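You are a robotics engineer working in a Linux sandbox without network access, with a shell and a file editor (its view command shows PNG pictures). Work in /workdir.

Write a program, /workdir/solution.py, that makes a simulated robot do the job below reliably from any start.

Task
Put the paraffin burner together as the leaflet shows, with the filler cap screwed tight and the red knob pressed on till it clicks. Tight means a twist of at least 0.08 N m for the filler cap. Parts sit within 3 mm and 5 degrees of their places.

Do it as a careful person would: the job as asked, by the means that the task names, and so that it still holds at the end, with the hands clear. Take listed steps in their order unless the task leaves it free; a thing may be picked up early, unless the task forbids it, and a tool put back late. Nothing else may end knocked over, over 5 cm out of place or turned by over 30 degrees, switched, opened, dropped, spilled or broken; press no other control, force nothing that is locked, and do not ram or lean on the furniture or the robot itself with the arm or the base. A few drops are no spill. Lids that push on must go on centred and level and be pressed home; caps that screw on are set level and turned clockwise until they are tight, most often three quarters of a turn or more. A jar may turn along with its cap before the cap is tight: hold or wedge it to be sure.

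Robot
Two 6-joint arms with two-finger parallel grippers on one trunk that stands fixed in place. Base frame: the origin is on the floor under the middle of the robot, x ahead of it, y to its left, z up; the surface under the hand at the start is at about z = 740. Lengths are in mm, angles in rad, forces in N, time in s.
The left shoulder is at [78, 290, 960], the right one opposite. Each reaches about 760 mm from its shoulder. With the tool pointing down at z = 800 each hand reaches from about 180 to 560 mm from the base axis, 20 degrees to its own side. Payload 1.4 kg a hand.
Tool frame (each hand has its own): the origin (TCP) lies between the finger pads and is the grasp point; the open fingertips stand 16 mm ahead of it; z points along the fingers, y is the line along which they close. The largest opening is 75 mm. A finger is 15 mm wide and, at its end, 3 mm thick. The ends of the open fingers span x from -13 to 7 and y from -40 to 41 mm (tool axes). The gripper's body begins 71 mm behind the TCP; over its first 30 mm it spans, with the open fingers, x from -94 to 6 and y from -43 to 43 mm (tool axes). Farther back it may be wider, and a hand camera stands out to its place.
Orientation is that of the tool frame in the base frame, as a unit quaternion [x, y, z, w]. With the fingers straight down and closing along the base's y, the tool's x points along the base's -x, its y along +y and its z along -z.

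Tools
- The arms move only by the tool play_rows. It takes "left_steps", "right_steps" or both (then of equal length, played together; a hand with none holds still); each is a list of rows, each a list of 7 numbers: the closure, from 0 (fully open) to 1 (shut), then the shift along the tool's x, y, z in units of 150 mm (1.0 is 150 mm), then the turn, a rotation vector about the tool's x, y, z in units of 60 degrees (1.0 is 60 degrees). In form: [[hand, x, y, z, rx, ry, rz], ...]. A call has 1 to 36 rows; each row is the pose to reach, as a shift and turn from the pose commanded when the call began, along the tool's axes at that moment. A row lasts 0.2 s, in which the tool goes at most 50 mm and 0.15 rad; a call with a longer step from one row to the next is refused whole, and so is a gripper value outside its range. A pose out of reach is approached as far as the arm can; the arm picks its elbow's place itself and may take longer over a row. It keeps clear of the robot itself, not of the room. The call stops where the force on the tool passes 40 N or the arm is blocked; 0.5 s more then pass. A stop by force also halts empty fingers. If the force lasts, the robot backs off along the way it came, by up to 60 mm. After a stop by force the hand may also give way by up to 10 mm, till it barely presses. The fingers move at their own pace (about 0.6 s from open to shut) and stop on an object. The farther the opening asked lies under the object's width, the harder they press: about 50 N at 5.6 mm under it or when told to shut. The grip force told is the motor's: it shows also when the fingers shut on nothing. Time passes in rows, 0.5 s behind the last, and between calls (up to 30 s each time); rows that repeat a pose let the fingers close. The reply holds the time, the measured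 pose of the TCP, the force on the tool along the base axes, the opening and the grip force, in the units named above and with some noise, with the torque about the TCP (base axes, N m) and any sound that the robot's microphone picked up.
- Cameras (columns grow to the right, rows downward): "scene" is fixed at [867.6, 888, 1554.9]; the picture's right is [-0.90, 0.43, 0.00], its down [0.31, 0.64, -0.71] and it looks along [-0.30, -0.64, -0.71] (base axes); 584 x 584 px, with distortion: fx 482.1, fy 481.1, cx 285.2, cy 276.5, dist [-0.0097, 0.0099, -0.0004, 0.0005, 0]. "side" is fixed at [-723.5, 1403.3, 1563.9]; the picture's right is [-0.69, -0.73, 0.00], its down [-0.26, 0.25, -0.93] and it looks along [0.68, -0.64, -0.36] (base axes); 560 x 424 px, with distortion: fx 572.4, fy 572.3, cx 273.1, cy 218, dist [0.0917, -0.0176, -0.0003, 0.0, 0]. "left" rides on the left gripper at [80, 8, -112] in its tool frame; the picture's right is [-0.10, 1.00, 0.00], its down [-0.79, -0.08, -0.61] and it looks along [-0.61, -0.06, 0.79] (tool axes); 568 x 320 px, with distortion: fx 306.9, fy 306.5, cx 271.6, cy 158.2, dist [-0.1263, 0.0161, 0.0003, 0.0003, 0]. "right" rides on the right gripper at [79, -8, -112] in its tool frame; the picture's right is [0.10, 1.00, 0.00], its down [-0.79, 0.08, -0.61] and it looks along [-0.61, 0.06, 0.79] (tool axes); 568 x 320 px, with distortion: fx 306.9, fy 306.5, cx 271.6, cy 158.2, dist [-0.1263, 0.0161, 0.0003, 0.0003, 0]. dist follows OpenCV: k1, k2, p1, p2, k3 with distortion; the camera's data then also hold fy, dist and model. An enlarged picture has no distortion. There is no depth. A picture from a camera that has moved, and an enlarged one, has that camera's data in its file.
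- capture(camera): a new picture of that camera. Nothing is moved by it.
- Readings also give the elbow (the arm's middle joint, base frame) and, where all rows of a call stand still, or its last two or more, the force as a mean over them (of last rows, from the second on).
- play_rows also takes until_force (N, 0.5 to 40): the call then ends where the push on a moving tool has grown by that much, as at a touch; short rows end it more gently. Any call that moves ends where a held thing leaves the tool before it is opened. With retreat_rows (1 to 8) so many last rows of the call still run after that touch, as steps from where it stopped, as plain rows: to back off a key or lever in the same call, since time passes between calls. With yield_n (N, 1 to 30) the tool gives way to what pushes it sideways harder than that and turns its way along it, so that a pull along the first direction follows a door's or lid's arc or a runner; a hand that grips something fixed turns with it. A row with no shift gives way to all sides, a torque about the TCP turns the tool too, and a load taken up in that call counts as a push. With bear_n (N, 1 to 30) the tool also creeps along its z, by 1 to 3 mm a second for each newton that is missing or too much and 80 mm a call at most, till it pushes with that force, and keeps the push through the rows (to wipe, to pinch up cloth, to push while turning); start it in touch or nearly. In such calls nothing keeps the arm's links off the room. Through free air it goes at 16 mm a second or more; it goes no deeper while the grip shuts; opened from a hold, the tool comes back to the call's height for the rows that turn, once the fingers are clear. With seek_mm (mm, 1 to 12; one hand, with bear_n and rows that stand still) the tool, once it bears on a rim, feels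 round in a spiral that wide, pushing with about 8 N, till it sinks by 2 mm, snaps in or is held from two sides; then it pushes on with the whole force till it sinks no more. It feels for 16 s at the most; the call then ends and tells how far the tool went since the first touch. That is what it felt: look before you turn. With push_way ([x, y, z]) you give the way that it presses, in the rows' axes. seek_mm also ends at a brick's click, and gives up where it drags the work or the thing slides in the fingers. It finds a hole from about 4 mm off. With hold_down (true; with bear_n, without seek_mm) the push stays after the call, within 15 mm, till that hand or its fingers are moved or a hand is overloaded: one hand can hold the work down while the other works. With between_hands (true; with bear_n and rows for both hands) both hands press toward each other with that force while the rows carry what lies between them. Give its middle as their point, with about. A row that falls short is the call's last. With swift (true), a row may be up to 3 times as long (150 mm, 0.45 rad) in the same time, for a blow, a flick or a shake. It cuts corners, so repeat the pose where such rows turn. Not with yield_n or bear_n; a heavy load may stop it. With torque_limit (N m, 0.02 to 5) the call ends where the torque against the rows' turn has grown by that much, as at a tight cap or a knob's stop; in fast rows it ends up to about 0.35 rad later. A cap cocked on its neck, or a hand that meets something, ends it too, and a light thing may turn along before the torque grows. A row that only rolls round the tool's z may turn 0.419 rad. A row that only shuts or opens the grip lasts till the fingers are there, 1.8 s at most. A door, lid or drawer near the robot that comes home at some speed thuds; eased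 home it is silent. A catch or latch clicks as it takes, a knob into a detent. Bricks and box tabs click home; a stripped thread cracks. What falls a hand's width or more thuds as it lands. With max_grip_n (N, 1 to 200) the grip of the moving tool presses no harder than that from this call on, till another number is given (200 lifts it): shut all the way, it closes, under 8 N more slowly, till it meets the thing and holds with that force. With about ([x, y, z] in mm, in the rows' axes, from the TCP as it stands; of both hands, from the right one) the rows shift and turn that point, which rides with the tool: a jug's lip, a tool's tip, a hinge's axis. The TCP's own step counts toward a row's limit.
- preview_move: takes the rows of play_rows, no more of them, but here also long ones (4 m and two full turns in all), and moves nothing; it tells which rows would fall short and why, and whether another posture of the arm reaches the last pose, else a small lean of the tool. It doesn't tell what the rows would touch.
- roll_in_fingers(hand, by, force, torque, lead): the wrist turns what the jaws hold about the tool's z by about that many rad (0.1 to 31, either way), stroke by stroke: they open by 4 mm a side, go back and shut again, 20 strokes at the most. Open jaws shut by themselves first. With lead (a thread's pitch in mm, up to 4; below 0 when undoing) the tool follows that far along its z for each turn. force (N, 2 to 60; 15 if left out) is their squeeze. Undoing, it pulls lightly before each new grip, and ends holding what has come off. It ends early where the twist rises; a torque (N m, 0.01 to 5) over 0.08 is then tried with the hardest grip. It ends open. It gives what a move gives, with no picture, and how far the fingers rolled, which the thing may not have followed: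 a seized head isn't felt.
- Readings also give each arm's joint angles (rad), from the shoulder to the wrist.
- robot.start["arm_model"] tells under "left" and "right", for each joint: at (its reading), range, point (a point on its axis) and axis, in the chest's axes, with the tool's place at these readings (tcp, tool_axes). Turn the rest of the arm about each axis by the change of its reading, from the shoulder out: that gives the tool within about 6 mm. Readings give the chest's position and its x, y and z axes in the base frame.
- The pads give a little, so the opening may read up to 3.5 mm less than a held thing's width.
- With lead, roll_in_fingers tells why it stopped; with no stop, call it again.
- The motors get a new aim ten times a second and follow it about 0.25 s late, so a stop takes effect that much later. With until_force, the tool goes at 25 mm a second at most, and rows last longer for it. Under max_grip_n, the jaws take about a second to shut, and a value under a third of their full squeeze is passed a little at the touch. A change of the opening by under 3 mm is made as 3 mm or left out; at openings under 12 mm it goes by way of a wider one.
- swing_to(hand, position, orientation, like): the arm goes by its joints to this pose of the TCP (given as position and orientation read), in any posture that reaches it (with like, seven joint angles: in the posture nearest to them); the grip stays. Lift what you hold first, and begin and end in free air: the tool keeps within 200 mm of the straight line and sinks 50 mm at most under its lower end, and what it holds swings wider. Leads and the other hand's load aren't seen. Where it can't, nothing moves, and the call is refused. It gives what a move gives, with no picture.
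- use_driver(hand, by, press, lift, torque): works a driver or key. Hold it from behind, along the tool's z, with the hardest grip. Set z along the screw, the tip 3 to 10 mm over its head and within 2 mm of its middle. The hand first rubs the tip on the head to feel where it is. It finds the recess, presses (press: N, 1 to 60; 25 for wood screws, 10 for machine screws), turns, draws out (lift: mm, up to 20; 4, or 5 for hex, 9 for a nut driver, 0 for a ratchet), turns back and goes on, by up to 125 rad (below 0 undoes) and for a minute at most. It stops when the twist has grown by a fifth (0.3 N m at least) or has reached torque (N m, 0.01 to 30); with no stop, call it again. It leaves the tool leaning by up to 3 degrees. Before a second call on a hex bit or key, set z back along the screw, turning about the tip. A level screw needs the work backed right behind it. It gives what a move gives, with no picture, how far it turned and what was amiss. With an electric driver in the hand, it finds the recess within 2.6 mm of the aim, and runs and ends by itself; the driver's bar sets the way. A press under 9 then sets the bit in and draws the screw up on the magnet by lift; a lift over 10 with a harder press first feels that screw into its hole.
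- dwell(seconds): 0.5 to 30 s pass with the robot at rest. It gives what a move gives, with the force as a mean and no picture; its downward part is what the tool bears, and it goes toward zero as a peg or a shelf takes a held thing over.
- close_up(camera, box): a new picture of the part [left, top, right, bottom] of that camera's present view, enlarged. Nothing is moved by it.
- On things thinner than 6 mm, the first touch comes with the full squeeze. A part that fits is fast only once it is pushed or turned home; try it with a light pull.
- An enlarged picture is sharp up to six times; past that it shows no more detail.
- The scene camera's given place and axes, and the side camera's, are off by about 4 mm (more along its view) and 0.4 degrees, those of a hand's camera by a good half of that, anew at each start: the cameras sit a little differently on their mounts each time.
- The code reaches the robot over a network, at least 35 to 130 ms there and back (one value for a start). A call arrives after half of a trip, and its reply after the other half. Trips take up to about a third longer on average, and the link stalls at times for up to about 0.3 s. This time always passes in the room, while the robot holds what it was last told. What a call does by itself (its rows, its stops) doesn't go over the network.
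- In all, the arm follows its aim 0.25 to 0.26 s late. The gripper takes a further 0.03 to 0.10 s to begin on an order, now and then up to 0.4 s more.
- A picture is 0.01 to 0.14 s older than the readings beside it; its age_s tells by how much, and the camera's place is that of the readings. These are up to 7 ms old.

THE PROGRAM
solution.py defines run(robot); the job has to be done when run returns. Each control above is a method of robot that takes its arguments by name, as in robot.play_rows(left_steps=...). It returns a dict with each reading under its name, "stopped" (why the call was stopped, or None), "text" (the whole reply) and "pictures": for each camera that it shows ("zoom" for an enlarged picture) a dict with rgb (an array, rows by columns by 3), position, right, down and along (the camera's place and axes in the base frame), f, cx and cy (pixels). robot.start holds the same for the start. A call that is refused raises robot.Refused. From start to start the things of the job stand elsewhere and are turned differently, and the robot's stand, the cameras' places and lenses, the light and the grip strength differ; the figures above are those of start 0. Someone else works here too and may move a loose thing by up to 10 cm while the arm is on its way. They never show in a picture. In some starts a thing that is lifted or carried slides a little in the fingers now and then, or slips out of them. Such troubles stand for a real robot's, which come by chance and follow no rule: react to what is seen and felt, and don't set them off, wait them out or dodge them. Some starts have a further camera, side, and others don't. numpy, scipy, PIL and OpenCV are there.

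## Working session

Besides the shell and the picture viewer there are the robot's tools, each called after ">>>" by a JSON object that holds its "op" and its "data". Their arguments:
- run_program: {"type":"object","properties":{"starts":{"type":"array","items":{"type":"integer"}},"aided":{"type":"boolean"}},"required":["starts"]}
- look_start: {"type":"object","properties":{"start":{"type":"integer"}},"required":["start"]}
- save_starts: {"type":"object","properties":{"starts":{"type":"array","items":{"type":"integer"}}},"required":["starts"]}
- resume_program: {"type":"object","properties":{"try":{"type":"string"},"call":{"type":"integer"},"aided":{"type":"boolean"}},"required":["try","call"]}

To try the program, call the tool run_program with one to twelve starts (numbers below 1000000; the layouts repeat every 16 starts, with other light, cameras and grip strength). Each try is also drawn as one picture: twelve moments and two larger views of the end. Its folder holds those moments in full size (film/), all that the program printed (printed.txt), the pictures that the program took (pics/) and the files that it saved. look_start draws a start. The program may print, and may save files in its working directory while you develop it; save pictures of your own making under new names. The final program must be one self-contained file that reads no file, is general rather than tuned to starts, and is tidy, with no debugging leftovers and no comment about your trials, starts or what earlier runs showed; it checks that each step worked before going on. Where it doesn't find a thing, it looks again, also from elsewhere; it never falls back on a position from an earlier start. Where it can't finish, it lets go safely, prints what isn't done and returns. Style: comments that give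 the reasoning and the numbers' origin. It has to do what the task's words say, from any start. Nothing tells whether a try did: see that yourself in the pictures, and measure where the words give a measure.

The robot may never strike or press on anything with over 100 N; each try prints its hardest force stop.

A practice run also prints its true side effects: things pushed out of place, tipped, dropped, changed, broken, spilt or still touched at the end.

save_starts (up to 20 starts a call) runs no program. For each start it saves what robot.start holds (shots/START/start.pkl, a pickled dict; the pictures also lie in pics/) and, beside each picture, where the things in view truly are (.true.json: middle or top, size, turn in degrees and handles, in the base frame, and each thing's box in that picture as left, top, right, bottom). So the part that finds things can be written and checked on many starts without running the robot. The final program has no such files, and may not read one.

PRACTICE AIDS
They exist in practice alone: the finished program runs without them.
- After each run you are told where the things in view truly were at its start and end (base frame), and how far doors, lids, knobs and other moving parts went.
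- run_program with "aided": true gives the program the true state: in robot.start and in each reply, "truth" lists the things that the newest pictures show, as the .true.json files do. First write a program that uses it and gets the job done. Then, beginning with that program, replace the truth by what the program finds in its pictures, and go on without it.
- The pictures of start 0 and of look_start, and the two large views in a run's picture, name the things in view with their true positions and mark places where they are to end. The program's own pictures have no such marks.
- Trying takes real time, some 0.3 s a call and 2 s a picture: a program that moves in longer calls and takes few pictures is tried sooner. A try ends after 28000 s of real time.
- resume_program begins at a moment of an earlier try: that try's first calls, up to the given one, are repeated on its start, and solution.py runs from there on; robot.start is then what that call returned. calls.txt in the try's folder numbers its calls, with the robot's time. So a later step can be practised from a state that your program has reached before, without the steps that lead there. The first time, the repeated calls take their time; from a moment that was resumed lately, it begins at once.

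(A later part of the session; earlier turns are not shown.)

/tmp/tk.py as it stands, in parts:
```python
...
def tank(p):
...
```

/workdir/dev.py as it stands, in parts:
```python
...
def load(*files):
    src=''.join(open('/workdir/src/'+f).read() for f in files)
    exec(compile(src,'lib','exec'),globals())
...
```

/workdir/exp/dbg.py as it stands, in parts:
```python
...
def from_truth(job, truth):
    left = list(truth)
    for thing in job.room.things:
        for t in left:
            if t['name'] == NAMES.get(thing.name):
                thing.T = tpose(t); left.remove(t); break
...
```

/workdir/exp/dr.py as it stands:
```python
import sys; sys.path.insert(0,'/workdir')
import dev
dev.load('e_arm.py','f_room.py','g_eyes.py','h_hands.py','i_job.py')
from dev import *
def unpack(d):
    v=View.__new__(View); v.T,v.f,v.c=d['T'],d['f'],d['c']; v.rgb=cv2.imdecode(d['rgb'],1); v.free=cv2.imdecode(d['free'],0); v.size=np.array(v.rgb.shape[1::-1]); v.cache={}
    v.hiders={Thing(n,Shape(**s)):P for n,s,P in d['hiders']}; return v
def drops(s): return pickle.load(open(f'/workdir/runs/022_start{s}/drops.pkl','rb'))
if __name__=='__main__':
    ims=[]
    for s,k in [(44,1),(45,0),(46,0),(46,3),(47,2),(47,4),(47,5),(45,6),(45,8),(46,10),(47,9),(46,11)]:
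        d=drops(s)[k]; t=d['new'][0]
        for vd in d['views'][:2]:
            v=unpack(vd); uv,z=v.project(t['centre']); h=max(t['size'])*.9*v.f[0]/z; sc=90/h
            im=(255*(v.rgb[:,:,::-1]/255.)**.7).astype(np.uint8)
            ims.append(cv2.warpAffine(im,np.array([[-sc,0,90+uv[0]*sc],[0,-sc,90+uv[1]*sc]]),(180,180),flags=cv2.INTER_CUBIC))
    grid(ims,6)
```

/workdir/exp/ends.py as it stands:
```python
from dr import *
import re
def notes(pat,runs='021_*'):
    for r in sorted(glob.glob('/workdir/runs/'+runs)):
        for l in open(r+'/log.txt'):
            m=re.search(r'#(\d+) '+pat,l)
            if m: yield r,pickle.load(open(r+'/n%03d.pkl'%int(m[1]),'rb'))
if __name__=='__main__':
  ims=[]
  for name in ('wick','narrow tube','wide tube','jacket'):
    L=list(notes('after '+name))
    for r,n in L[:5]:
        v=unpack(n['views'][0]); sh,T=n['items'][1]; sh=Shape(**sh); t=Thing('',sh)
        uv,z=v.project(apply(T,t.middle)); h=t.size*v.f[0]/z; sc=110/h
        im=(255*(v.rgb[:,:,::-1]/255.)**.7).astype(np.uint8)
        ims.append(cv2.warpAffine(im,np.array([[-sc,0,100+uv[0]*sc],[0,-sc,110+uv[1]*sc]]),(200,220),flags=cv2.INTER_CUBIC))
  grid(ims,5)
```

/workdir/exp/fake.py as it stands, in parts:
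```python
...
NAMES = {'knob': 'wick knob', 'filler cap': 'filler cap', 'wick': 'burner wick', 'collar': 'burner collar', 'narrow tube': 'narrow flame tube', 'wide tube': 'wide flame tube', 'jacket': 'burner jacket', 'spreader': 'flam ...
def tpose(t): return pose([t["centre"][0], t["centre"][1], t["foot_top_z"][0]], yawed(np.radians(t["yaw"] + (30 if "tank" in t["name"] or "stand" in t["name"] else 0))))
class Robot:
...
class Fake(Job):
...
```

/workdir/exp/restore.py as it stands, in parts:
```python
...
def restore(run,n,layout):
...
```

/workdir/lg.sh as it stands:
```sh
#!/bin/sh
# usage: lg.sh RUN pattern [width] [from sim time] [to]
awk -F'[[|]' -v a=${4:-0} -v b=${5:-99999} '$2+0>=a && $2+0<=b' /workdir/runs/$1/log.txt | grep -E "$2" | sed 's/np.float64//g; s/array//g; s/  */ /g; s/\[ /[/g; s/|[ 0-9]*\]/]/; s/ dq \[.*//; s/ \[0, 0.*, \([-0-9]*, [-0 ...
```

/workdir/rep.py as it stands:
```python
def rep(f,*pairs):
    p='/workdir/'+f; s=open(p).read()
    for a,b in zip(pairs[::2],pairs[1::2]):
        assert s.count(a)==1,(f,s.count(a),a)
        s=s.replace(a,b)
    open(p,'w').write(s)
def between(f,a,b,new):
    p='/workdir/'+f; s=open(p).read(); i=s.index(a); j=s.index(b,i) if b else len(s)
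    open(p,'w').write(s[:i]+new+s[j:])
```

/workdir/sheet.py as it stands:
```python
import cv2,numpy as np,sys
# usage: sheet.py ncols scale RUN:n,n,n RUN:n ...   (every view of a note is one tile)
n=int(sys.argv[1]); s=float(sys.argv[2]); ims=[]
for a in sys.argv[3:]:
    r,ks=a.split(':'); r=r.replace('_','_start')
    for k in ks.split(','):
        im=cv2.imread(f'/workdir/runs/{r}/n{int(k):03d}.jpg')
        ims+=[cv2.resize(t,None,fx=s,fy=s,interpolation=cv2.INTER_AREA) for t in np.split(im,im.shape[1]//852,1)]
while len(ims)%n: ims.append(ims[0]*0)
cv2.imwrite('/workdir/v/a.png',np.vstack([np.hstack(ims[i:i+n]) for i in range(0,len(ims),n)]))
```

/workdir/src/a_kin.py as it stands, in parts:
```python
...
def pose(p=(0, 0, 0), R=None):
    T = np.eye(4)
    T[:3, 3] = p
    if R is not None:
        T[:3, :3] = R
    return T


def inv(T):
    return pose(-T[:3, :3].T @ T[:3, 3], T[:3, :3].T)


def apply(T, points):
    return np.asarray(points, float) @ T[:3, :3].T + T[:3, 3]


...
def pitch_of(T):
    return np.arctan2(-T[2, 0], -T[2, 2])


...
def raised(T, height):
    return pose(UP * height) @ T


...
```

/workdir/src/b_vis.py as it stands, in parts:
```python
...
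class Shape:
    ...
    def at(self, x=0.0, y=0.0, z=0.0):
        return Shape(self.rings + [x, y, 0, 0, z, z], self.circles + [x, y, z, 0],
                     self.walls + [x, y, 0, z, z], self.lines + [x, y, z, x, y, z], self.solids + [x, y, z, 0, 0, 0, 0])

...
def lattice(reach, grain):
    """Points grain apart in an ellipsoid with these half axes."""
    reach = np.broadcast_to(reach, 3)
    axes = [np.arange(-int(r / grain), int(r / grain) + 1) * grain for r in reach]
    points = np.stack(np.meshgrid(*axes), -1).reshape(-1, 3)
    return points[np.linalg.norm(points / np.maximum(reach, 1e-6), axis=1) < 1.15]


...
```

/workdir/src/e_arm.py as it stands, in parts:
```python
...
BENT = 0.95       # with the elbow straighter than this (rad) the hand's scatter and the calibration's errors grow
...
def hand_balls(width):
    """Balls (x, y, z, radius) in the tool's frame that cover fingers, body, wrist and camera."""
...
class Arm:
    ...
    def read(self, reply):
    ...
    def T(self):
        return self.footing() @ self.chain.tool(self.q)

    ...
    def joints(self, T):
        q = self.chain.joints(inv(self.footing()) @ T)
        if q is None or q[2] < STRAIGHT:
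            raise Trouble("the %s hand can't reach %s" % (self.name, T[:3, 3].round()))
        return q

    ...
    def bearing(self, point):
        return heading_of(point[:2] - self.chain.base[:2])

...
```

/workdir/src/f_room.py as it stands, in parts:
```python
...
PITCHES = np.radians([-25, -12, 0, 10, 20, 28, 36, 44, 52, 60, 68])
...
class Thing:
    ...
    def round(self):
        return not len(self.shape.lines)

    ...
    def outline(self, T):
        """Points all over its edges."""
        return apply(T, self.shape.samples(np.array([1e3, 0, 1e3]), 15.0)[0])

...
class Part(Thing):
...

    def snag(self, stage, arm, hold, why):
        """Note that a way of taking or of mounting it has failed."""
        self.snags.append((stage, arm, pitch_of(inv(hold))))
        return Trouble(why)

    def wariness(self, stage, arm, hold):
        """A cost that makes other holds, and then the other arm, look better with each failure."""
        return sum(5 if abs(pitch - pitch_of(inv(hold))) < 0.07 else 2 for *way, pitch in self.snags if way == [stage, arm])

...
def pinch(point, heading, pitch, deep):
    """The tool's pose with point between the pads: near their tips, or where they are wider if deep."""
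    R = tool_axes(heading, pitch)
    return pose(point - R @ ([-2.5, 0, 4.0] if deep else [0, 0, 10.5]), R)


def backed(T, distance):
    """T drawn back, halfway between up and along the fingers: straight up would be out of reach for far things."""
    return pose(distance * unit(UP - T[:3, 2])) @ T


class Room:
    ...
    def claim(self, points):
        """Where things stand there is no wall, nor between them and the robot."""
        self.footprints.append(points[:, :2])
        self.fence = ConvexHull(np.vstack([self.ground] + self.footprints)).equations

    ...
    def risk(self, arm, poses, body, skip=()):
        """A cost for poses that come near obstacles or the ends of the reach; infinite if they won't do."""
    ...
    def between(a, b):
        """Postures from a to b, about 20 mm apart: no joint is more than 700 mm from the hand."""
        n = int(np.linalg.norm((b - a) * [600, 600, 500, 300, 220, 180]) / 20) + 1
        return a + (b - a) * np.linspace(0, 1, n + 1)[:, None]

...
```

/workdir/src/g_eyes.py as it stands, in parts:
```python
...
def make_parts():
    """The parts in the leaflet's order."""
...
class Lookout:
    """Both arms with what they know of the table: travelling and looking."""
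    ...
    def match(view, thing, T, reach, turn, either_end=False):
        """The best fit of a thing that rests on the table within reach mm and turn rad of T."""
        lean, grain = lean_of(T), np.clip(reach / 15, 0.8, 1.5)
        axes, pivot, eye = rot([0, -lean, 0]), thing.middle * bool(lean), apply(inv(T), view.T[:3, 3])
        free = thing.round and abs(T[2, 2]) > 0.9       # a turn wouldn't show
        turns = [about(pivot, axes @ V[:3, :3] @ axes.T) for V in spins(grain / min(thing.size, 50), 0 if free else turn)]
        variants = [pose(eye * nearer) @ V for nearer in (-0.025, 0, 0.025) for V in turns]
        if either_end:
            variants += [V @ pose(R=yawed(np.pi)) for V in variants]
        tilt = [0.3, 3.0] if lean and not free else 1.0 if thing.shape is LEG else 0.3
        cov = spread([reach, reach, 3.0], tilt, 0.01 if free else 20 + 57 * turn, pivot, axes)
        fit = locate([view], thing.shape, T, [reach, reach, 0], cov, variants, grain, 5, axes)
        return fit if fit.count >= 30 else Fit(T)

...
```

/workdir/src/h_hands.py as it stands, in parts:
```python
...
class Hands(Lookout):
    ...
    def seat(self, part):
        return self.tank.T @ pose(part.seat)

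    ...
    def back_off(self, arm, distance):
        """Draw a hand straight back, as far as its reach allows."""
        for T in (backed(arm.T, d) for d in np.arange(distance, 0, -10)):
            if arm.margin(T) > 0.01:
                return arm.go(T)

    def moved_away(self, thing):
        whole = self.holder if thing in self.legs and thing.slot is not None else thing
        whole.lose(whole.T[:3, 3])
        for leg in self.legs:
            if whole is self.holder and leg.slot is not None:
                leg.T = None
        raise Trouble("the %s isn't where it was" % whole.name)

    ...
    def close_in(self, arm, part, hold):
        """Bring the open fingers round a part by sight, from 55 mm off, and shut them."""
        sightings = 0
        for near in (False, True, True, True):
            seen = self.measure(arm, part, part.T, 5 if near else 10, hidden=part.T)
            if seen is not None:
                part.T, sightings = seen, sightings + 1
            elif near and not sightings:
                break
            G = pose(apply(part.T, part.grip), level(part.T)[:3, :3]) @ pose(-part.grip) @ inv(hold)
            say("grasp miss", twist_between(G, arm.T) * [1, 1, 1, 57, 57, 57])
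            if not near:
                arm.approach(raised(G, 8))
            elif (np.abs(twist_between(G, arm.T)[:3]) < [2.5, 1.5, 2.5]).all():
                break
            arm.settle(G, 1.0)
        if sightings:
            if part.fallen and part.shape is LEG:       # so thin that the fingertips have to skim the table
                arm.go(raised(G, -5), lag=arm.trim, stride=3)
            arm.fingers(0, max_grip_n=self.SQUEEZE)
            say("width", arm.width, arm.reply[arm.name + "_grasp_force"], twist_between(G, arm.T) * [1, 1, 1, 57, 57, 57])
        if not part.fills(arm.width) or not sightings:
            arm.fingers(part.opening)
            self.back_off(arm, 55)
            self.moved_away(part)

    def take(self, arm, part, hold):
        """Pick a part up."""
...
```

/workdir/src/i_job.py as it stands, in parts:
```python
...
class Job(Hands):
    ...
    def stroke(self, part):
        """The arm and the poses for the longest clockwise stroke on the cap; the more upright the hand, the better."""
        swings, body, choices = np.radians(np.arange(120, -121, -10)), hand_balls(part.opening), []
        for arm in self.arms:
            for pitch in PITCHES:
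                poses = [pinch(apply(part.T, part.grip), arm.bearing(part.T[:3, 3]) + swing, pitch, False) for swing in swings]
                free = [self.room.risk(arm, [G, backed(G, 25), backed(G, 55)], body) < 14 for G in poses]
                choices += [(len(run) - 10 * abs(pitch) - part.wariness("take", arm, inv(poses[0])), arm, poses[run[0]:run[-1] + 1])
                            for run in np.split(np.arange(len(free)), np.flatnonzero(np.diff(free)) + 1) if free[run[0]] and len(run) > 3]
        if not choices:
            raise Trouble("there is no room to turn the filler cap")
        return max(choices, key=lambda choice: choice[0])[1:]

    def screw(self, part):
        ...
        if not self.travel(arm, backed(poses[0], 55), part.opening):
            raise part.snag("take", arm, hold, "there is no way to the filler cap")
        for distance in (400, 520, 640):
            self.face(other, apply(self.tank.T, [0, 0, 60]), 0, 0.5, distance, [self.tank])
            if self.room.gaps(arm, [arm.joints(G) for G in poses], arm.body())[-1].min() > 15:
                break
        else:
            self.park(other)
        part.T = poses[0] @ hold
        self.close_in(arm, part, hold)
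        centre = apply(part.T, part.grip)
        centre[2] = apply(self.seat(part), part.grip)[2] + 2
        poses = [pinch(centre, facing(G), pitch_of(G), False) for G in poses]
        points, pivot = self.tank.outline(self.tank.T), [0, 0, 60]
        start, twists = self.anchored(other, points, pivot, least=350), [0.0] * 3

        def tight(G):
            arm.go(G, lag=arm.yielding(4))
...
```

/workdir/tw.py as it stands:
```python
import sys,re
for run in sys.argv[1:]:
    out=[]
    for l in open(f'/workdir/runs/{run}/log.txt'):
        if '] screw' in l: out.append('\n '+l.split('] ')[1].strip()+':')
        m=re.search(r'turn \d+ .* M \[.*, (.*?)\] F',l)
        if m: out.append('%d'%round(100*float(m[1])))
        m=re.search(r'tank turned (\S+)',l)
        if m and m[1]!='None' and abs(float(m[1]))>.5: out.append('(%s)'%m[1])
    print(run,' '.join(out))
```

```bash
cd /workdir && python3 sheet.py 3 0.55 025_133:42,44,45,61,62,64; ./lg.sh 025_start133 "sight filler|off |tank \[|at \[" 200 476 600 | tail -22;  ./lg.sh 019_start99 "screw|TROUBLE|see filler|hidden|width" 170 450 900
```

```text
[488] tank [561.01 248.73 740.06] 1.68 [0, 0] 31.23
[521] #38 sight filler cap 0.68 -775 [0.32 -1.22 0.59] 0.57 527 [0.5 0.81 0.81] | part 0.57 118 dhold [1.07 -0.02 -0.13 -0.03 -0.55 0. ]
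[521] off [0.8 -0.73 21.26] tilt [0.33 0.41] sd [0.23 0.21 0.13 0.49 0.55 0.01]
[538] #39 sight filler cap 0.69 -692 [0.36 -0.39 0.6 ] 0.55 -1134 [0.53 0.75 0.84] | part 0.65 121 dhold [-0.07 0.04 0.02 0.13 -0.3 -0. ]
[538] off [-0.79 0.25 7. ] tilt [-0.06 0.39] sd [0.2 0.2 0.13 0.48 0.48 0.01]
[549] at [0.16 0. 12.66] tilt [-0.04 -0.04] push 0 F [-2.9 0. -0.8]
[550] at [0.08 0.57 10.62] tilt [-0.04 -0.04] push 0 F [4.3 -0.9 -0.2]
[550] at [-0.42 0.24 9.07] tilt [0.02 -0.04] push 0 F [-4.1 0.5 -0.6]
[551] at [1.6 0.21 9.87] tilt [-0.38 0.06] push 0 F [0.7 -1.1 2. ]
[552] at [1.35 0.16 8.64] tilt [-0.32 -0.04] push 0 F [0. 0.6 -0.1]
[559] at [-1.14 -0.32 5.01] tilt [0.42 -0.03] push 0.5 F [-1.1 -0.2 -1.1]
[560] at [0.16 -0.09 1.87] tilt [-0.15 0.02] push 0 F [0.8 -0.1 0.5]
[561] at [0.79 0.21 1.25] tilt [-0.32 -0.04] push 0 F [3. -0.2 2. ]
[568] at [0.41 -0.34 0.86] tilt [-0.21 -0.04] push 0.5 F [-1. 0. -0.3]
[575] at [0.34 -0.3 0.86] tilt [-0.32 0.06] push 1 F [-1.9 -0.1 -0.9]
[575] #40 sight filler cap 0.71 -578 [0.43 -0.82 0.4 ] 0.54 -875 [0.61 0.81 0.76] | part 0.75 97 dhold [-0.01 0.01 0.26 0.06 -0.13 -0. ]
[575] off [-0.02 -0.05 -5.83] tilt [0.14 0.46] sd [0.18 0.24 0.13 0.5 0.46 0.01]
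[584] tank [560.57 248.74 740.04] 1.68 [0, 0] 32.19
[477] #29 see filler cap 0.39 111 0.36 [-1.23 2.48 -0.53] 30
[505] width 25.0 40.4 [-1.4 -0.11 -0.73 0.07 -0.03 0.1 ]
[622] #37 see filler cap 0.69 127 0.62 [0.46 -1.86 2.35] 20
[625] #38 see filler cap 0.58 39 5.0 [-1.06 0.33 0.07] 10
[636] #39 see filler cap 0.0 0 5.0 [0. 0. 0.] 5
[639] TROUBLE filler cap the filler cap isn't where it was
[692] #40 see filler cap 0.69 117 0.43 [-0.47 -2.31 2.37] 30
[699] #41 see filler cap 0.69 119 0.47 [-0.12 -0.47 2.85] 20
[703] #42 see filler cap 0.61 39 5.0 [-0.87 -0.08 0.1 ] 10
[714] #43 see filler cap 0.0 0 5.0 [0. 0. 0.] 5
[717] TROUBLE filler cap the filler cap isn't where it was
[770] #44 see filler cap 0.4 131 0.44 [-1.15 -1.03 -0.25] 30
[777] #45 see filler cap 0.38 130 0.42 [0.21 -0.12 -0.02] 20
[782] #46 see filler cap 0.59 45 0.45 [0.93 -1.46 0.89] 10
[793] #47 see filler cap 0.0 0 5.0 [0. 0. 0.] 5
[795] width 30.4 37.1 [-0.1 0.17 -0.23 -0.28 -0.16 0.2 ]
[880] screw left 0.0 25
[893] #55 see filler cap 0.58 134 5.0 [0.29 -0.19 4.53] 10
```

View /workdir/v/a.png

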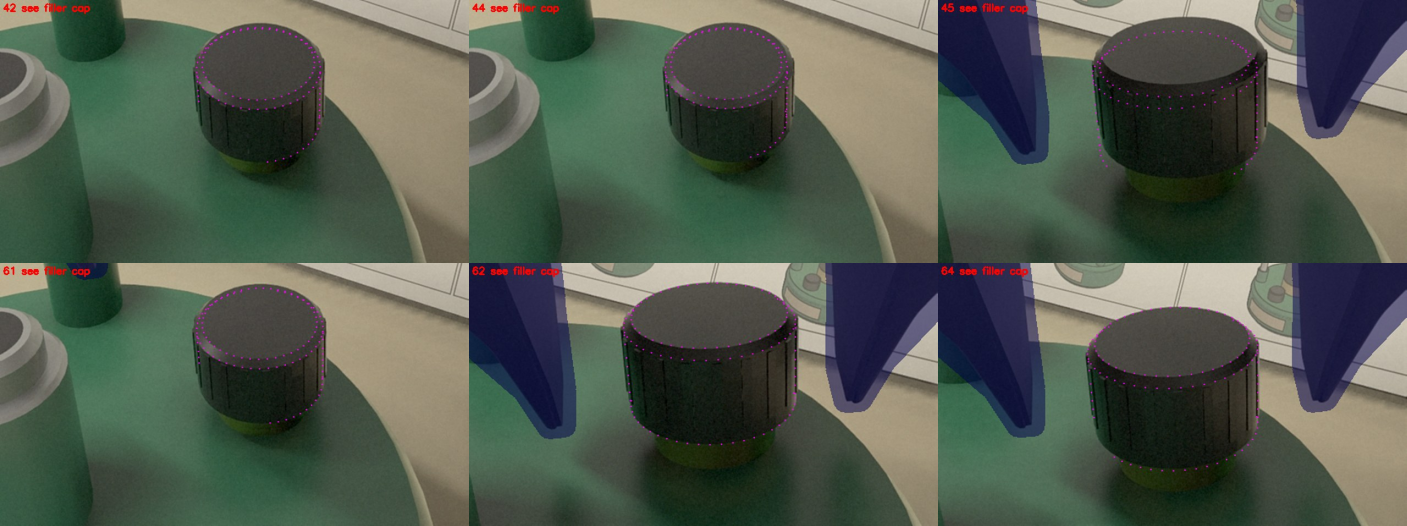

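```bash
cd /workdir && python3 - <<'EOF'
from rep import *
rep('src/g_eyes.py', '''        variants = [pose(eye * nearer) @ V for nearer in (-0.025, 0, 0.025) for V in turns]
''', '''        # With the elbow nearly straight, the hand can be 12 mm nearer or farther than it reads.
        variants = [pose(eye * nearer) @ V for nearer, _, _ in lattice([max(12 / np.linalg.norm(eye), 0.03), 0, 0], 0.025) for V in turns]
''')
EOF
cat > exp/rematch.py <<'EOF'
from ends import *
P={p.name:p for p in make_parts()}; k=0; same=0
for r,n in notes('see (?!leg holder)','02[15]_*'):
    reach=n['rest'][4]
    if reach>10: continue
    k+=1
    if k%2!=int(sys.argv[1]): continue
    v=unpack(n['views'][0]); F=n['items'][0][1]; T=pose(-n['rest'][3])@F; p=P[n['tag'][4:]]
    f=Lookout.match(v,p,T,reach,.06); d=f.T[:3,3]-F[:3,3]
    if np.linalg.norm(d)>1 or f.support<.36: print(r[-3:],n['tag'],reach,'%.2f->%.2f'%(n['rest'][0],f.support),n['rest'][3].round(1),d.round(1),flush=True)
    else: same+=1
print('same',same)
EOF
cd exp; (OMP_NUM_THREADS=1 python3 rematch.py 0 > /tmp/a & OMP_NUM_THREADS=1 python3 rematch.py 1 >/tmp/b; wait); sort /tmp/a /tmp/b
```

```text
116 see filler cap 5 0.11->0.11 [3.2 1.3 1.3] [-0.1  0.1  0.1]
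119 see filler cap 10 0.38->0.50 [ 2.7 -4.4  3.4] [-1.  -0.6  1.1]
124 see wide tube 5 0.40->0.41 [-1.4  0.4  0.1] [ 3.8  1.  -0.2]
125 see pot stand 5 0.34->0.35 [ 0.3 -1.9  0.8] [-0.3  0.2  0.2]
126 see jacket 10 0.56->0.52 [ 4.2  0.9 -1.1] [ 2.6  3.8 -0.8]
133 see collar 10 0.05->0.05 [ 6.2 -2.8  0.9] [ 1.1 -1.5  0.1]
133 see collar 5 0.07->0.07 [-2.4 -1.3  2.2] [ 0.  0. -0.]
133 see filler cap 10 0.26->0.38 [ 9.8 -0.6  1.3] [-2.6 -2.7  3.2]
133 see filler cap 10 0.26->0.38 [10.2 -0.2  1.2] [-2.9 -3.   3.6]
133 see filler cap 10 0.28->0.28 [10.3 -0.6  2.2] [-0. -0.  0.]
133 see filler cap 10 0.29->0.35 [ 9.9 -0.7  2.4] [-2.1 -1.9  2.3]
133 see filler cap 10 0.29->0.37 [ 9.6 -0.5  1.9] [-2.6 -1.8  2.7]
133 see filler cap 10 0.32->0.35 [ 7.9 -2.2  3.5] [-0.9 -0.1  0.8]
133 see filler cap 10 0.33->0.37 [ 8.4 -2.   3.2] [-1.  -1.   1.3]
133 see filler cap 10 0.33->0.40 [ 8.7 -2.4  2.9] [-1.7 -1.   1.8]
133 see filler cap 5 0.22->0.24 [ 1.9 -1.   2.3] [-0.5 -1.5 -1. ]
133 see filler cap 5 0.22->0.27 [3.7 1.8 0.6] [-2.3 -3.4  2.2]
133 see filler cap 5 0.23->0.23 [4.6 2.  0.5] [-0. -0. -0.]
133 see filler cap 5 0.24->0.22 [4.2 2.1 0.5] [-2.6 -3.7  1.3]
133 see filler cap 5 0.25->0.23 [3.9 0.6 0.9] [-2.3 -1.9  3.3]
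133 see jacket 5 0.32->0.32 [-0.  -4.3  0.1] [-0.9 -0.2 -0.3]
137 see collar 10 0.08->0.08 [ 7.4 -3.1  1.2] [-0. -0.  0.]
137 see collar 5 0.14->0.14 [ 2.7 -4.2 -0.7] [ 0.2  1.9 -1.6]
same 242
same 244
```

```bash
cd /workdir && sed -i 's/cov = spread(\[reach, reach, 3.0\], tilt/cov = spread([reach, reach, 5.0], tilt/' src/g_eyes.py; cd exp; (OMP_NUM_THREADS=1 python3 rematch.py 0 > /tmp/a & OMP_NUM_THREADS=1 python3 rematch.py 1 >/tmp/b; wait); sort /tmp/a /tmp/b | cut -c1-75; cd ..; python3 tw.py 025_start133 | tail -5 | cut -c1-600; ./lg.sh 025_start133 "turn [0-9]" 130 | awk 'NR%9==1'; grep -h "see .* 5$\|see .* 10$" runs/02[15]*/log.txt | grep -v " 0\.[01][0-9]* [0-9]* [0-9]" | sed 's/.*see //' | awk -F'[][]' '{split($2,a," "); if (a[3]>3.5||a[3]<-3.5) print}' | head -20
```

```text
112 see leg 10 0.51->0.51 [1.2 1.6 2.5] [-0.8  1.7 -0.3]
116 see filler cap 5 0.11->0.12 [3.2 1.3 1.3] [-1.1 -1.4  2. ]
119 see filler cap 10 0.38->0.51 [ 2.7 -4.4  3.4] [-1.3 -0.7  1.4]
124 see wide tube 5 0.40->0.41 [-1.4  0.4  0.1] [ 3.8  1.  -0.2]
125 see pot stand 5 0.34->0.35 [ 0.3 -1.9  0.8] [-0.3  0.2  0.2]
126 see jacket 10 0.56->0.52 [ 4.2  0.9 -1.1] [ 2.6  3.8 -0.8]
133 see collar 10 0.05->0.05 [ 6.2 -2.8  0.9] [-0.4  0.8  3.4]
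133 see collar 5 0.07->0.06 [-2.4 -1.3  2.2] [ 3.4 -1.3  0.5]
133 see filler cap 10 0.26->0.47 [ 9.8 -0.6  1.3] [-5.2 -4.5  6.5]
133 see filler cap 10 0.26->0.49 [10.2 -0.2  1.2] [-6.2 -5.4  7.5]
133 see filler cap 10 0.28->0.36 [10.3 -0.6  2.2] [-4.  -3.1  4.4]
133 see filler cap 10 0.29->0.49 [ 9.6 -0.5  1.9] [-6.  -4.2  6.4]
133 see filler cap 10 0.29->0.51 [ 9.9 -0.7  2.4] [-5.4 -4.5  6.1]
133 see filler cap 10 0.32->0.53 [ 7.9 -2.2  3.5] [-4.5 -3.2  5. ]
133 see filler cap 10 0.33->0.46 [ 8.4 -2.   3.2] [-4.1 -3.1  5. ]
133 see filler cap 10 0.33->0.47 [ 8.7 -2.4  2.9] [-4.4 -2.8  5. ]
133 see filler cap 5 0.22->0.23 [ 1.9 -1.   2.3] [-1.3 -1.3  1.1]
133 see filler cap 5 0.22->0.23 [3.7 1.8 0.6] [-3.6 -3.7  2.9]
133 see filler cap 5 0.23->0.22 [4.6 2.  0.5] [-0.1 -0.1  0.2]
133 see filler cap 5 0.24->0.59 [4.2 2.1 0.5] [-3.  -3.9  5. ]
133 see filler cap 5 0.25->0.57 [3.9 0.6 0.9] [-2.9 -2.1  4.5]
133 see jacket 5 0.32->0.32 [-0.  -4.3  0.1] [-0.9 -0.2 -0.3]
137 see collar 10 0.08->0.07 [ 7.4 -3.1  1.2] [ 0.3  0.2 -0.2]
137 see collar 5 0.14->0.14 [ 2.7 -4.2 -0.7] [ 0.5  1.8 -1.6]
same 241
same 244
 screw left 28.0 11: 
 screw left 28.0 11: 
 screw left 28.0 11: 
 screw left 28.0 11: 
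 screw left 28.0 11: 9 -1 8 3 7 9 8 7 3 5 7 -3 6 6 10 5 10 0 4 7 1 2 7 8 8 8 -1 4 5 4 7 2 3 7 4 4 5 5 6 5 4 5 7 8 4 9 2 4 -3 8 6 4 4 5 6 -1 3 6 3 1 3 5 -1 9 7 6 3 5 5 8 12 15 (0.72) 27 (0.77) 46 (2.8)
[856] turn 4 [-2.67 2.18 5.02] M [0.06, 0.15, 0.09] F [4.3 -2.5 5.4]
[865] turn 13 [-0.12 2.88 4.75] M [0.03, 0.13, 0.05] F [-3.9 0.6 3.6]
[887] turn 22 [-2.44 4.85 -2.37] M [0.09, -0.29, 0.04] F [-1.8 0.4 3.5]
[911] turn 31 [-2.92 4.33 0.9 ] M [0.08, -0.02, 0.04] F [-2.1 -0.2 3.5]
[936] turn 40 [-3.55 3.3 -2.3 ] M [-0.19, -0.05, 0.05] F [-3.4 0.1 1.6]
[957] turn 49 [-3.97 2.92 -0.23] M [-0.03, 0.07, 0.09] F [-1.3 -0.1 2.1]
[979] turn 58 [-5.26 3.84 -4.21] M [0.08, -0.1, 0.06] F [-7.4 0. 2. ]
[1000] turn 67 [-4.76 2.26 -2.07] M [0.03, 0.04, 0.09] F [3.9 -0.8 4.8]
[1024] turn 76 [-2.44 1.39 2.64] M [-0.03, -0.04, 0.27] F [0.7 -1.4 7.4]
filler cap 0.63 134 5.0 [-0.18 -1.27  3.93] 10
leg 0.74 94 5.0 [1.31 5.51 4.47] 10
filler cap 0.65 134 5.0 [-1.48 -0.33  4.15] 10
filler cap 0.6 135 5.0 [-1.02 -0.98  4.15] 10
filler cap 0.67 135 5.0 [-1.19  0.71  3.83] 10
filler cap 0.61 134 5.0 [0.08 0.98 5.11] 10
filler cap 0.63 134 5.0 [-0.35 -0.66  4.1 ] 10
leg 0.64 95 5.0 [-1.49  4.81  3.63] 10
filler cap 0.62 136 5.0 [-0.62 -0.23  3.88] 10
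filler cap 0.6 135 5.0 [-1.22  0.84  4.14] 10
filler cap 0.65 134 5.0 [-0.59 -0.43  4.37] 10
jacket 0.47 261 1.65 [-0.01  4.55  4.99] 10
filler cap 0.64 134 5.0 [-0.38 -0.14  4.12] 10
filler cap 0.59 135 5.0 [-0.67 -1.41  4.11] 10
filler cap 0.75 134 5.0 [-0.23  0.79  4.68] 10
filler cap 0.61 134 5.0 [ 0.86 -0.5   4.22] 10
filler cap 0.32 115 5.0 [ 7.86 -2.23  3.53] 10
filler cap 0.54 121 5.0 [ 1.26 -0.74  3.99] 5
filler cap 0.64 135 5.0 [ 0.3  -0.88  4.45] 10
```

```bash
cd /workdir && cat > exp/r3.py <<'EOF'
exec(open('/workdir/exp/restore.py').read().split("if __name__")[0]); VERB=False
job=restore('025_start133',42,5); part=job.parts[1]; part.T=raised(job.seat(part),3)
swings, body = np.radians(np.arange(120, -121, -10)), hand_balls(part.opening)
for arm in job.arms:
    for pitch in PITCHES:
        poses = [pinch(apply(part.T, part.grip), arm.bearing(part.T[:3, 3]) + swing, pitch, False) for swing in swings]
        r=[job.room.risk(arm, [G, backed(G, 25), backed(G, 55)], body) for G in poses]
        if min(r)<99: print(arm.name,round(np.degrees(pitch)),' '.join('%.0f'%x if x<99 else '.' for x in r), '|', ' '.join('%.2f'%arm.joints(G)[2] for G,x in zip(poses,r) if x<14))
EOF
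OMP_NUM_THREADS=1 python3 exp/r3.py; grep -h " screw " runs/02[15]*/log.txt | awk '{print $(NF-2),$(NF-1),$NF}' | sort | uniq -c; ./lg.sh 025_start131 "TROUBLE" 100; ./lg.sh 025_start127 "TROUBLE" 100
```

```text
left -25 . . . . . . . . . . . . . . . . . . . . . . . . 5 | 0.90
left 20 . . . . . . . . . . . 17 12 17 . . . . . . . . . . . | 0.59
left 28 . . . . . . . 11 6 2 2 2 2 2 2 2 3 5 . . . . . . . | 0.70 0.85 0.95 1.02 1.05 1.07 1.05 1.02 0.95 0.85 0.70
left 36 . . . . . . 5 10 . 9 2 2 2 2 2 2 2 2 10 . . . . . . | 0.75 0.98 1.23 1.30 1.34 1.36 1.34 1.30 1.23 1.13 0.98 0.75
left 44 . . . . . . 3 . . . 5 4 2 2 2 2 4 5 . . . . . . . | 0.94 1.52 1.57 1.58 1.57 1.52 1.45 1.33 1.17
left 52 . . . . . . 12 . . . . . 4 . . 4 . . . . . . . . . | 1.08 1.76 1.62
left 60 . . . . . . . 13 . . . . . . . . . . . . . . . . . | 1.46
left 68 . . . . . . . 9 . . . . . . . . . . . . . . . . . | 1.57
      4 left 0.0 24
      6 left 0.0 25
      5 left 10.0 23
      9 left 28.0 11
      1 left 28.0 13
[1987] TROUBLE leg the leg won't go into its place
[2154] TROUBLE pot stand the pot stand has turned in the fingers
```

```bash
cd /workdir && ./lg.sh 025_start131 "plan|sight leg|off |at \[|TROUBLE|after" 190 1800 2080 | sed 's/ sd .*//'; echo; ./lg.sh 025_start127 "plan|sight|off |TROUBLE|after|load|set down" 210 2080 2300 | sed 's/ sd .*//'
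```

```text
[1802] #124 after leg 0.64 276 [0.04 0.01 -0.16] [-0.32 -0.03] 0.51 724 [1.02 0.5 0.59] 0.47 810 [3.35 -1.81 1.05]
[1802] plan leg 1.78 left 28.0 direct takes 0.89 mounts 0.16 direct 1.78
[1882] #129 sight leg 0.52 546 [-1.03 1.15 0.39] 0.52 729 [0.48 1.27 -0.1 ] | part 0.78 207 dhold [-0.55 0.07 0.79 -0.07 -0.42 0. ]
[1882] off [-3.43 -1.36 17.8 ] tilt [0.4 -0.38]
[1896] #130 sight leg 0.51 499 [-0.55 1.13 0.02] 0.52 729 [0.4 1.04 -0.13] | part 0.81 208 dhold [0.85 -0.01 -0.36 0. -0.01 0. ]
[1896] off [1.08 0.46 6.14] tilt [0.04 -0.08]
[1904] at [-0.38 -0.28 27.97] tilt [0.16 0.09] push 0 F [0.4 1.2 -0.3]
[1905] at [0.11 -0.2 24.64] tilt [-0.01 0.09] push 0 F [-0.2 0.3 -0.5]
[1906] at [0.39 -0.32 22.3 ] tilt [-0.24 0.08] push 0 F [0. -0.4 1.2]
[1907] at [-0.33 -1.16 21.84] tilt [-0.07 0.08] push 0 F [0.7 0.4 2.7]
[1907] at [-0.65 -0.64 17.03] tilt [-0.13 0.08] push 0 F [0.3 0. -1.2]
[1908] at [-1.2 -0.55 5.88] tilt [0.1 0.09] push 0 F [-0.5 0.8 0.2]
[1910] at [-0.92 -1.08 0.38] tilt [0.1 0.19] push 0 F [0. -0.8 -0.5]
[1910] #131 sight leg 0.46 485 [0.2 0.54 -0.46] 0.55 700 [0.26 0.74 0.04] | part 0.84 149 dhold [0.64 -0.03 1.07 -0. -0.2 -0. ]
[1910] off [0.06 -0.04 -21.85] tilt [-0.1 -0.01]
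[1910] at [0.06 -0.03 2.15] tilt [-0.09 -0.03] push 0 F [0. -0.8 -0.5]
[1912] at [0.03 -0.09 1.72] tilt [-0.16 -0.04] push 0 F [-0.1 0.5 2.2]
[1912] at [0.06 -0.33 1.42] tilt [-0.16 -0.03] push 0 F [-0.3 0. 5.5]
[1920] at [-0.38 -0.55 1.84] tilt [-0.05 0.07] push 0.5 F [0.1 0.7 2.1]
[1927] at [0.03 -0.02 1.62] tilt [-0.16 -0.08] push 1 F [-0.4 0.5 2.8]
[1934] at [-0.13 -0.1 1.31] tilt [-0.17 0.07] push 2 F [-0.4 -0.1 4.5]
[1934] #132 sight leg 0.47 488 [0.07 0.05 -0.88] 0.55 701 [0.36 0.89 0.03] | part 0.84 148 dhold [-0.14 0.04 0.03 0.03 0.05 0. ]
[1934] off [0.1 -0.09 -21.99] tilt [-0.13 0.04]
[1934] at [0.12 -0.07 2.01] tilt [-0.14 0.02] push 0 F [-0.4 -0.1 4.5]
[1937] at [0.71 0.19 2.03] tilt [-0.32 0.11] push 0 F [-1.5 -1.3 2.3]
[1938] at [0.46 0.06 1.96] tilt [-0.21 0.11] push 0 F [-0.4 -0.4 3.8]
[1945] at [0.48 0.13 2.06] tilt [-0.2 -0.03] push 0.5 F [-0.3 -1.3 2.4]
[1952] at [0.8 0.17 1.92] tilt [-0.43 -0.04] push 1 F [0.2 0.2 3.7]
[1959] at [0.65 0.17 1.72] tilt [-0.43 -0.02] push 2 F [0.2 -1.7 4. ]
[1967] at [0.2 0.43 1.35] tilt [-0.31 -0.17] push 4 F [-0.8 -0.1 5.4]
[1974] at [-0.31 0.65 1.06] tilt [-0.2 -0.09] push 7 F [0. 0.1 8.6]
[1982] at [-1.33 1.34 -0.01] tilt [-0.08 -0.23] push 12 F [-0.6 0.3 12.3]
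[1982] #133 sight leg 0.47 490 [-1.59 -0.52 -2.67] 0.54 702 [0.59 1.13 -0.06] | part 0.84 147 dhold [-0.28 -0.03 0.05 0.01 0.15 -0. ]
[1982] off [0.05 0.12 -21.92] tilt [-0.19 -0.12]
[1987] TROUBLE leg the leg won't go into its place
[1993] #135 sight leg 0.52 566 [0.24 0.73 0.49] 0.51 741 [0.46 1.65 0.7 ] | part 0.77 209 dhold [1.41 0.06 -0.49 -0.04 -1.25 -0. ]
[1993] off [-2.26 -0.84 17.2 ] tilt [-0.42 0.09]
[2001] #136 sight leg 0.49 514 [0.09 1.05 -0.12] 0.5 744 [0.4 1.49 0.75] | part 0.8 209 dhold [0.96 -0.02 -0.67 0.02 -0.17 -0. ]
[2001] off [0.8 0.32 5.84] tilt [-0.24 -0.18]
[2005] #137 sight leg 0.5 510 [0.41 0.76 -0.27] 0.51 739 [0.42 1.51 0.77] | part 0.79 208 dhold [-0.32 -0.01 0.17 -0.02 -0.03 0. ]
[2005] off [-0.05 1. 5.89] tilt [-0.03 -0.16]
[2016] at [-0.21 -0.19 27.51] tilt [0.04 0.08] push 0 F [-0.4 -0.8 -0.6]
[2017] at [0.68 -0.5 24.67] tilt [-0.19 0.08] push 0 F [0.9 -0.8 0.3]
[2018] at [0.77 -1.01 23.64] tilt [-0.36 0.08] push 0 F [-0.7 -0.3 1.6]
[2019] at [0.35 -0.92 23.56] tilt [-0.25 0.08] push 0 F [0.2 -0.2 1.6]
[2020] at [-0.23 -0.21 22.27] tilt [-0.19 0.04] push 0 F [-0.5 -0.9 2.8]
[2021] at [-0.48 0.5 18.35] tilt [-0.31 -0.02] push 0 F [0.3 -0.4 1.1]
[2022] at [-0.87 0.37 7.4 ] tilt [-0.08 -0.01] push 0 F [1.5 1.4 0.5]
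[2023] at [-0.74 -0.17 0.61] tilt [-0.08 -0.07] push 0 F [-0.2 -0.4 1.4]
[2024] at [-0.74 -0.17 0.71] tilt [-0.08 -0.07] push 0 F [0.3 0. 1.2]
[2025] at [-0.74 -0.17 0.41] tilt [-0.08 -0.07] push 0 F [-1.5 -0.5 4.4]
[2025] #138 sight leg 0.48 500 [0.27 0.53 -0.68] 0.53 714 [0.37 1.28 0.79] | part 0.83 147 dhold [0.58 0.02 -0.11 0.05 -0.08 -0. ]
[2025] off [-0.09 -0.24 -23.16] tilt [-0.09 -0.18]
[2034] #140 after leg 0.76 166 [0. -0.31 0.2 ] [0.03 -0.04] 0.52 1008 [0.82 0.49 0.01] 0.49 837 [0.37 1.26 1.04]
[2034] plan leg 2.68 left 36.0 direct takes 1.09 mounts 0.1 direct 2.68

[2150] #149 sight pot stand 0.33 -412 [0.8 -0.12 0.2 ] 0.36 500 [-0.82 0.62 0.5 ] | part 0.39 1629 dhold [3.8 0.08 -7.1 0.02 -7.79 -0.36]
[2150] off [1.78 -2. 3.44] tilt [2.8 -5.88]
[2154] TROUBLE pot stand the pot stand has turned in the fingers
[2166] #151 sight pot stand 0.39 -478 [2.17 -7.79 1.04] 0.54 558 [3.36 0.43 -0.82] | part 0.41 1649 dhold [0.19 -0.32 -0.01 0.23 0.14 0.26]
[2166] off [-0.8 -6.76 11.5 ] tilt [-0.81 1.19]
[2180] #152 sight pot stand 0.54 -335 [0.21 -2.72 4.2 ] 0.51 -887 [3.29 0.49 -0.98] | part 0.29 1638 dhold [-2.66 2.38 3.68 0.35 0.02 0.48]
[2180] off [0.97 1.47 7.79] tilt [0.28 -0.19]
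[2198] #153 sight pot stand 0.44 -412 [1.74 -2.57 2.58] 0.47 478 [3.28 0.57 -1.07] | part 0.33 1660 dhold [1.13 -0.73 -1.77 -0.08 -0.02 -0. ]
[2198] off [1.84 0.64 4.22] tilt [-0.17 0.13]
[2203] #154 sight pot stand 0.4 -365 [0.6 -3.23 3.81] 0.51 489 [3.3 0.55 -1.14] | part 0.32 1644 dhold [-0.67 0.52 1.09 0.01 0.04 0.11]
[2203] off [-1.06 0.13 6.4 ] tilt [-0.01 -0.18]
[2224] #155 sight pot stand 0.38 -586 [1.11 -0.38 0.81] 0.39 442 [3.51 0.02 -1. ] | part 0.37 1596 dhold [0.65 -1.84 -1.85 -0.17 0.01 -0.58]
[2224] off [1.58 2.02 -12.1 ] tilt [0.05 -0.11]
[2251] #156 sight pot stand 0.39 -626 [0.38 0.68 0.75] 0.49 -901 [2.98 0.47 -0.63] | part 0.4 1587 dhold [0.76 -0.41 -0.43 0.27 -0.02 -0. ]
[2251] off [1.05 -0.31 -12.5 ] tilt [0.11 0.33]
[2269] #158 after pot stand 0.3 1867 [0.44 0.32 0.86] [-0.13 -0.19] 0.51 -1384 [-0.09 -0.55 -0.19] 0.52 -890 [2.78 -0.35 -0.35]
```

```bash
cd /workdir && python3 - <<'EOF'
from rep import *
rep('src/h_hands.py', '''        sightings = 0
        for near in (False, True, True, True):
''', '''        sightings = 0
        part.snag("take", arm, hold)      # it is struck off again if all goes well
        for near in (False, True, True, True):
''', '''            self.back_off(arm, 55)
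            self.moved_away(part)
''', '''            self.back_off(arm, 55)
            self.moved_away(part)
        part.snags.pop()
''')
rep('src/f_room.py', "def snag(self, stage, arm, hold, why):", 'def snag(self, stage, arm, hold, why=""):')
between('src/i_job.py', "                free = [self.room.risk(", "        if not choices:", '''                clear = [self.room.risk(arm, [G, backed(G, 25), backed(G, 55)], body) < 14 for G in poses]
                for elbow in (BENT, 0):
                    free = [ok and arm.joints(G)[2] > elbow for ok, G in zip(clear, poses)]
                    merit = 8 * elbow - 10 * abs(pitch) - part.wariness("take", arm, inv(poses[0]))
                    choices += [(merit + len(run), arm, poses[run[0]:run[-1] + 1])
                                for run in np.split(np.arange(len(free)), np.flatnonzero(np.diff(free)) + 1) if free[run[0]] and len(run) > 3]
''')
rep('src/i_job.py', 'the more upright the hand, the better."""', 'best with the hand upright and the elbow bent."""',
"        part.T = poses[0] @ hold\n", "        part.T = raised(poses[0] @ hold, 2)\n")
EOF
cat > exp/r3.py <<'EOF'
exec(open('/workdir/exp/restore.py').read().split("if __name__")[0]); VERB=False
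L=pickle.load(open('/workdir/layouts.pkl','rb'))
for n in range(16):
    job=Fake(Robot(n)); from_truth(job,L[n]) if 'from_truth' in globals() else None
    true={t['name']:tpose(t) for t in L[n]}
    for th in job.room.things:
        if NAMES.get(th.name) in true: th.T=true[NAMES[th.name]]; job.room.claim(th.outline(th.T))
    k=job.parts[0]; job.tank.shape+=k.shape.at(*k.seat); k.T=None
    part=job.parts[1]; part.T=raised(job.seat(part),3); arm,poses=job.stroke(part)
    print(n,arm.name,round(np.degrees(pitch_of(poses[0]))),len(poses),'%.2f'%min(arm.joints(G)[2] for G in poses),end=' | ')
EOF
OMP_NUM_THREADS=1 python3 exp/r3.py
```

```text
0 left 0 25 1.07 | 1 left 0 25 1.69 | 2 left 0 25 1.47 | 3 left 0 25 1.80 | 4 left 10 23 1.18 | 5 left 36 8 1.01 | 6 left 0 25 0.95 | 7 left 28 7 1.03 | 8 left 10 23 1.29 | 9 left 0 25 0.98 | 10 left 0 25 1.54 | 11 left 28 13 0.98 | 12 left 10 23 1.30 | 13 left 0 25 1.04 | 14 left 0 25 1.40 | 15 left 10 23 1.17 | 
```

```bash
cd /workdir && cat exp/e12.py | head -40; cd exp; python3 - <<'EOF'
from dr import *
for s in (44,45,46,47):
    out=[]
    for d in drops(s):
        tk=[t for t in d['truth'] if 'tank' in t['name']]
        if not d['new']: out.append('?'); continue
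        t=d['new'][0]; c=np.array(t['centre'])
        out.append('%s h%d>z%d t%s r%d b%d'%(t['name'].split()[-1 if 'tube' not in t['name'] else 0],d['at'][2]-740,c[2]-740,t.get('tilt'),np.linalg.norm(c[:2]-tk[0]['centre'][:2]) if tk else -1,np.linalg.norm(c[:2]-d['at'][:2])))
    print(s,' | '.join(out))
EOF
cd ..; ./lg.sh 021_start123 "width|REPLY|guess|see wick|plan" 150 800 1000; ./lg.sh 021_start120 "width|REPLY|guess|see pot|plan" 150 2200 2400; grep -n "" runs/021_start123/calls.txt | awk '{print}' | grep -E " (84[5-9]|85[0-9]|86[0-5])(\.| )" | cut -c1-150
```

```text
# practice only: let parts go on the way, to see how they land and to get pictures of that
def pack(v): return dict(T=v.T, q=v.readings, arm=v.arm.name, f=v.f, c=v.c, rgb=cv2.imencode('.png', v.rgb)[1], free=cv2.imencode('.png', v.free)[1], hiders=[(t.name, vars(t.shape), P) for t, P in v.hiders.items()])
def run(robot):
    job = Job(robot); rng = np.random.default_rng(int(robot.start['left_position'][0] * 10))
    job.calibrate()
    job.brush_up(); job.find_leaflet()
    tr = truth_now(robot); K = job.tank.T
    from_truth(job, tr); job.tank.T = K
    for t in job.room.things:
        if t.T is not None: t.missing = False; job.room.claim(t.outline(t.T))
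    job.room.floor, job.album = job.calibration.table, []
    out = []
    for part in job.parts:
        try:
            if part.T is None: continue
            p, arm, hold = job.plan([part]); job.take(arm, part, hold)
            cost, S = job.mounting(arm, part, arm.hold)
            if S is None: S = job.standing(arm, part, arm.hold, job.spots(part)[0])[1]; goal = raised(S, 30) @ inv(arm.hold)
            else: goal = raised(S, job.over(part)) @ inv(arm.hold)
            job.park(job.room.other(arm), lambda oq: job.room.gaps(arm, [arm.joints(goal)], arm.body(), other_q=oq)[-1, 0])
            rows = arm.steps(job.room.route(arm, goal, arm.body(), 22), 30)[:36]
            k = int(rng.uniform(.1, .8) * len(rows)); cl = float(np.clip(1 - part.opening / OPEN, 0, 1))
            R = [[1.0 if i < k else cl] + (twist_between(arm.command, T) / np.repeat([150, np.pi / 3], 3)).tolist() for i, T in enumerate(rows[:k + 3])]
            arm.read(robot.play_rows(**{arm.name + '_steps': R})); arm.command = rows[:k + 3][-1]; arm.opening = part.opening
            if arm.reply['stopped']: arm.command, arm.in_step = arm.chain.tool(arm.q), False
            at = apply(arm.T @ arm.hold, [0, 0, 0]); arm.load = None
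            a = truth_now(robot); robot.dwell(seconds=5); 
            job.room.floor += 150; job.back_off(arm, 120); views = []
            for each, swing in ((arm, -.6), (arm, .6), (job.room.other(arm), 0)):
                if each is not arm: job.park(arm)
                if job.face(each, np.r_[at[:2], 760], swing, .2, 420, job.room.things): views.append(pack(job.look(each)))
            job.park(job.room.other(arm)); job.room.floor -= 150
            b = truth_now(robot); new = lambda L: [t for t in L if t['name'] == NAMES[part.name] and not any(t['centre'] == u['centre'] for u in tr)]
            say('DROP', part.name, at, '->', [(t['centre'], t['tilt']) for t in new(a)], [(t['centre'], t['tilt'], t['yaw'], t['foot_top_z']) for t in new(b)])
            out.append(dict(name=part.name, at=at, truth=b, new=new(b), views=views)); tr = b
            pickle.dump(out, open('drops.pkl', 'wb'))
        except Exception as e:
            say('FAILED', part.name, repr(e)); job.room.floor = job.calibration.table
            for arm in job.arms:
44 knob h66>z9 t0 r140 b27 | cap h88>z9 t180 r203 b100 | ? | ? | ? | ? | ? | ? | ? | ? | ? | ?
45 knob h125>z13 t85 r140 b63 | cap h137>z9 t0 r109 b27 | wick h97>z22 t0 r193 b10 | ? | ? | ? | jacket h166>z30 t90 r250 b116 | spreader h154>z14 t0 r181 b130 | leg h146>z6 t90 r145 b148 | leg h133>z6 t90 r154 b70 | leg h82>z7 t90 r347 b89 | stand h172>z13 t0 r184 b46
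46 knob h94>z13 t85 r166 b102 | cap h74>z9 t0 r157 b25 | wick h80>z22 t0 r141 b31 | collar h124>z18 t180 r264 b71 | narrow h153>z-725 t90 r387 b429 | wide h95>z26 t90 r186 b73 | jacket h117>z29 t90 r158 b146 | spreader h98>z14 t0 r308 b133 | leg h97>z70 t0 r354 b34 | leg h161>z7 t90 r180 b52 | leg h92>z7 t90 r344 b54 | stand h120>z43 t19 r152 b19
47 knob h84>z9 t0 r105 b53 | cap h157>z9 t0 r129 b34 | wick h129>z22 t180 r198 b126 | collar h148>z18 t0 r162 b32 | narrow h148>z15 t90 r330 b126 | wide h130>z26 t90 r283 b199 | ? | ? | leg h113>z6 t90 r141 b51 | leg h77>z7 t90 r293 b45 | leg h108>z7 t90 r229 b48 | stand h73>z13 t0 r360 b56
[810] plan wick 4.55 left 44.0 direct takes 1.55 mounts 1.31 direct 4.55
[831] #50 see wick 0.55 213 0.52 [1.16 -2.2 1.97] 20
[836] #52 see wick 0.53 201 0.49 [0.04 2.67 0.09] 10
[843] #53 see wick 0.49 211 0.55 [-0.72 -1.1 0.21] 5
[846] #54 see wick 0.48 211 0.56 [-0.16 -0.05 -0.39] 5
[849] width 37.0 34.8 [0.37 -0.39 0.33 0.01 0.04 -0. ]
[864] REPLY left ['stopped in row 16 (left hand): the held thing left the tool; the commanded pose is now the measured one']
[900] guess wick 0.19 [664.7 78.25]
[907] #56 see wick 0.44 213 0.22 [-1.83 3.21 0.59] 30
[907] plan wick 7.87 left 44.0 direct takes 4.32 mounts 1.29 direct 7.87
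[913] #57 see wick 0.41 213 0.56 [-0.02 2.21 1.95] 20
[917] #58 see wick 0.5 199 1.53 [-1.32 -1.96 0.08] 10
[931] #59 see wick 0.53 211 1.24 [0.9 1.24 -0.04] 5
[933] width 37.0 35.2 [-1.7 -1.64 -2.13 0.03 -0.12 -0.15]
[2200] plan pot stand 6.84 left 20.0 direct takes 5.28 mounts 0.76 direct 6.84
[2222] #157 see pot stand 0.46 976 0.83 [1.08 -0.29 0.94] 20
[2226] #158 see pot stand 0.48 876 5.0 [-1.3 -0.71 0.53] 10
[2240] #159 see pot stand 0.53 680 0.68 [0.31 -1.92 0.19] 5
[2243] width 5.7 33.9 [0.03 0.88 1.02 -0.08 0.2 0.06]
[2269] REPLY left ['stopped in row 6 (left hand): the held thing left the tool; the commanded pose is now the measured one']
[2292] guess pot stand 0.32 [544.42 503.78]
[2296] #161 see pot stand 0.53 1161 0.85 [0.95 3.96 0.49] 30
[2296] plan pot stand 6.89 left 20.0 direct takes 5.25 mounts 0.78 direct 6.89
[2305] #162 see pot stand 0.47 975 0.82 [0.74 -2.06 0.98] 20
[2309] #163 see pot stand 0.48 878 5.0 [-2.64 1.67 0.52] 10
[2316] #164 see pot stand 0.53 681 0.63 [0.2 -1.5 0.71] 5
[2320] #165 see pot stand 0.54 678 0.67 [0.11 -0.45 -0.33] 5
[2323] width 5.7 34.3 [-0.27 0.58 0.27 0.24 -0.04 -0.01]
347:347 846.2 s play_rows
348:348 846.3 s close_up
349:349 848.8 s play_rows
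350:350 850.4 s play_rows
351:351 857.8 s play_rows
352:352 857.8 s close_up
353:353 864.0 s play_rows
354:354 865.6 s play_rows
```

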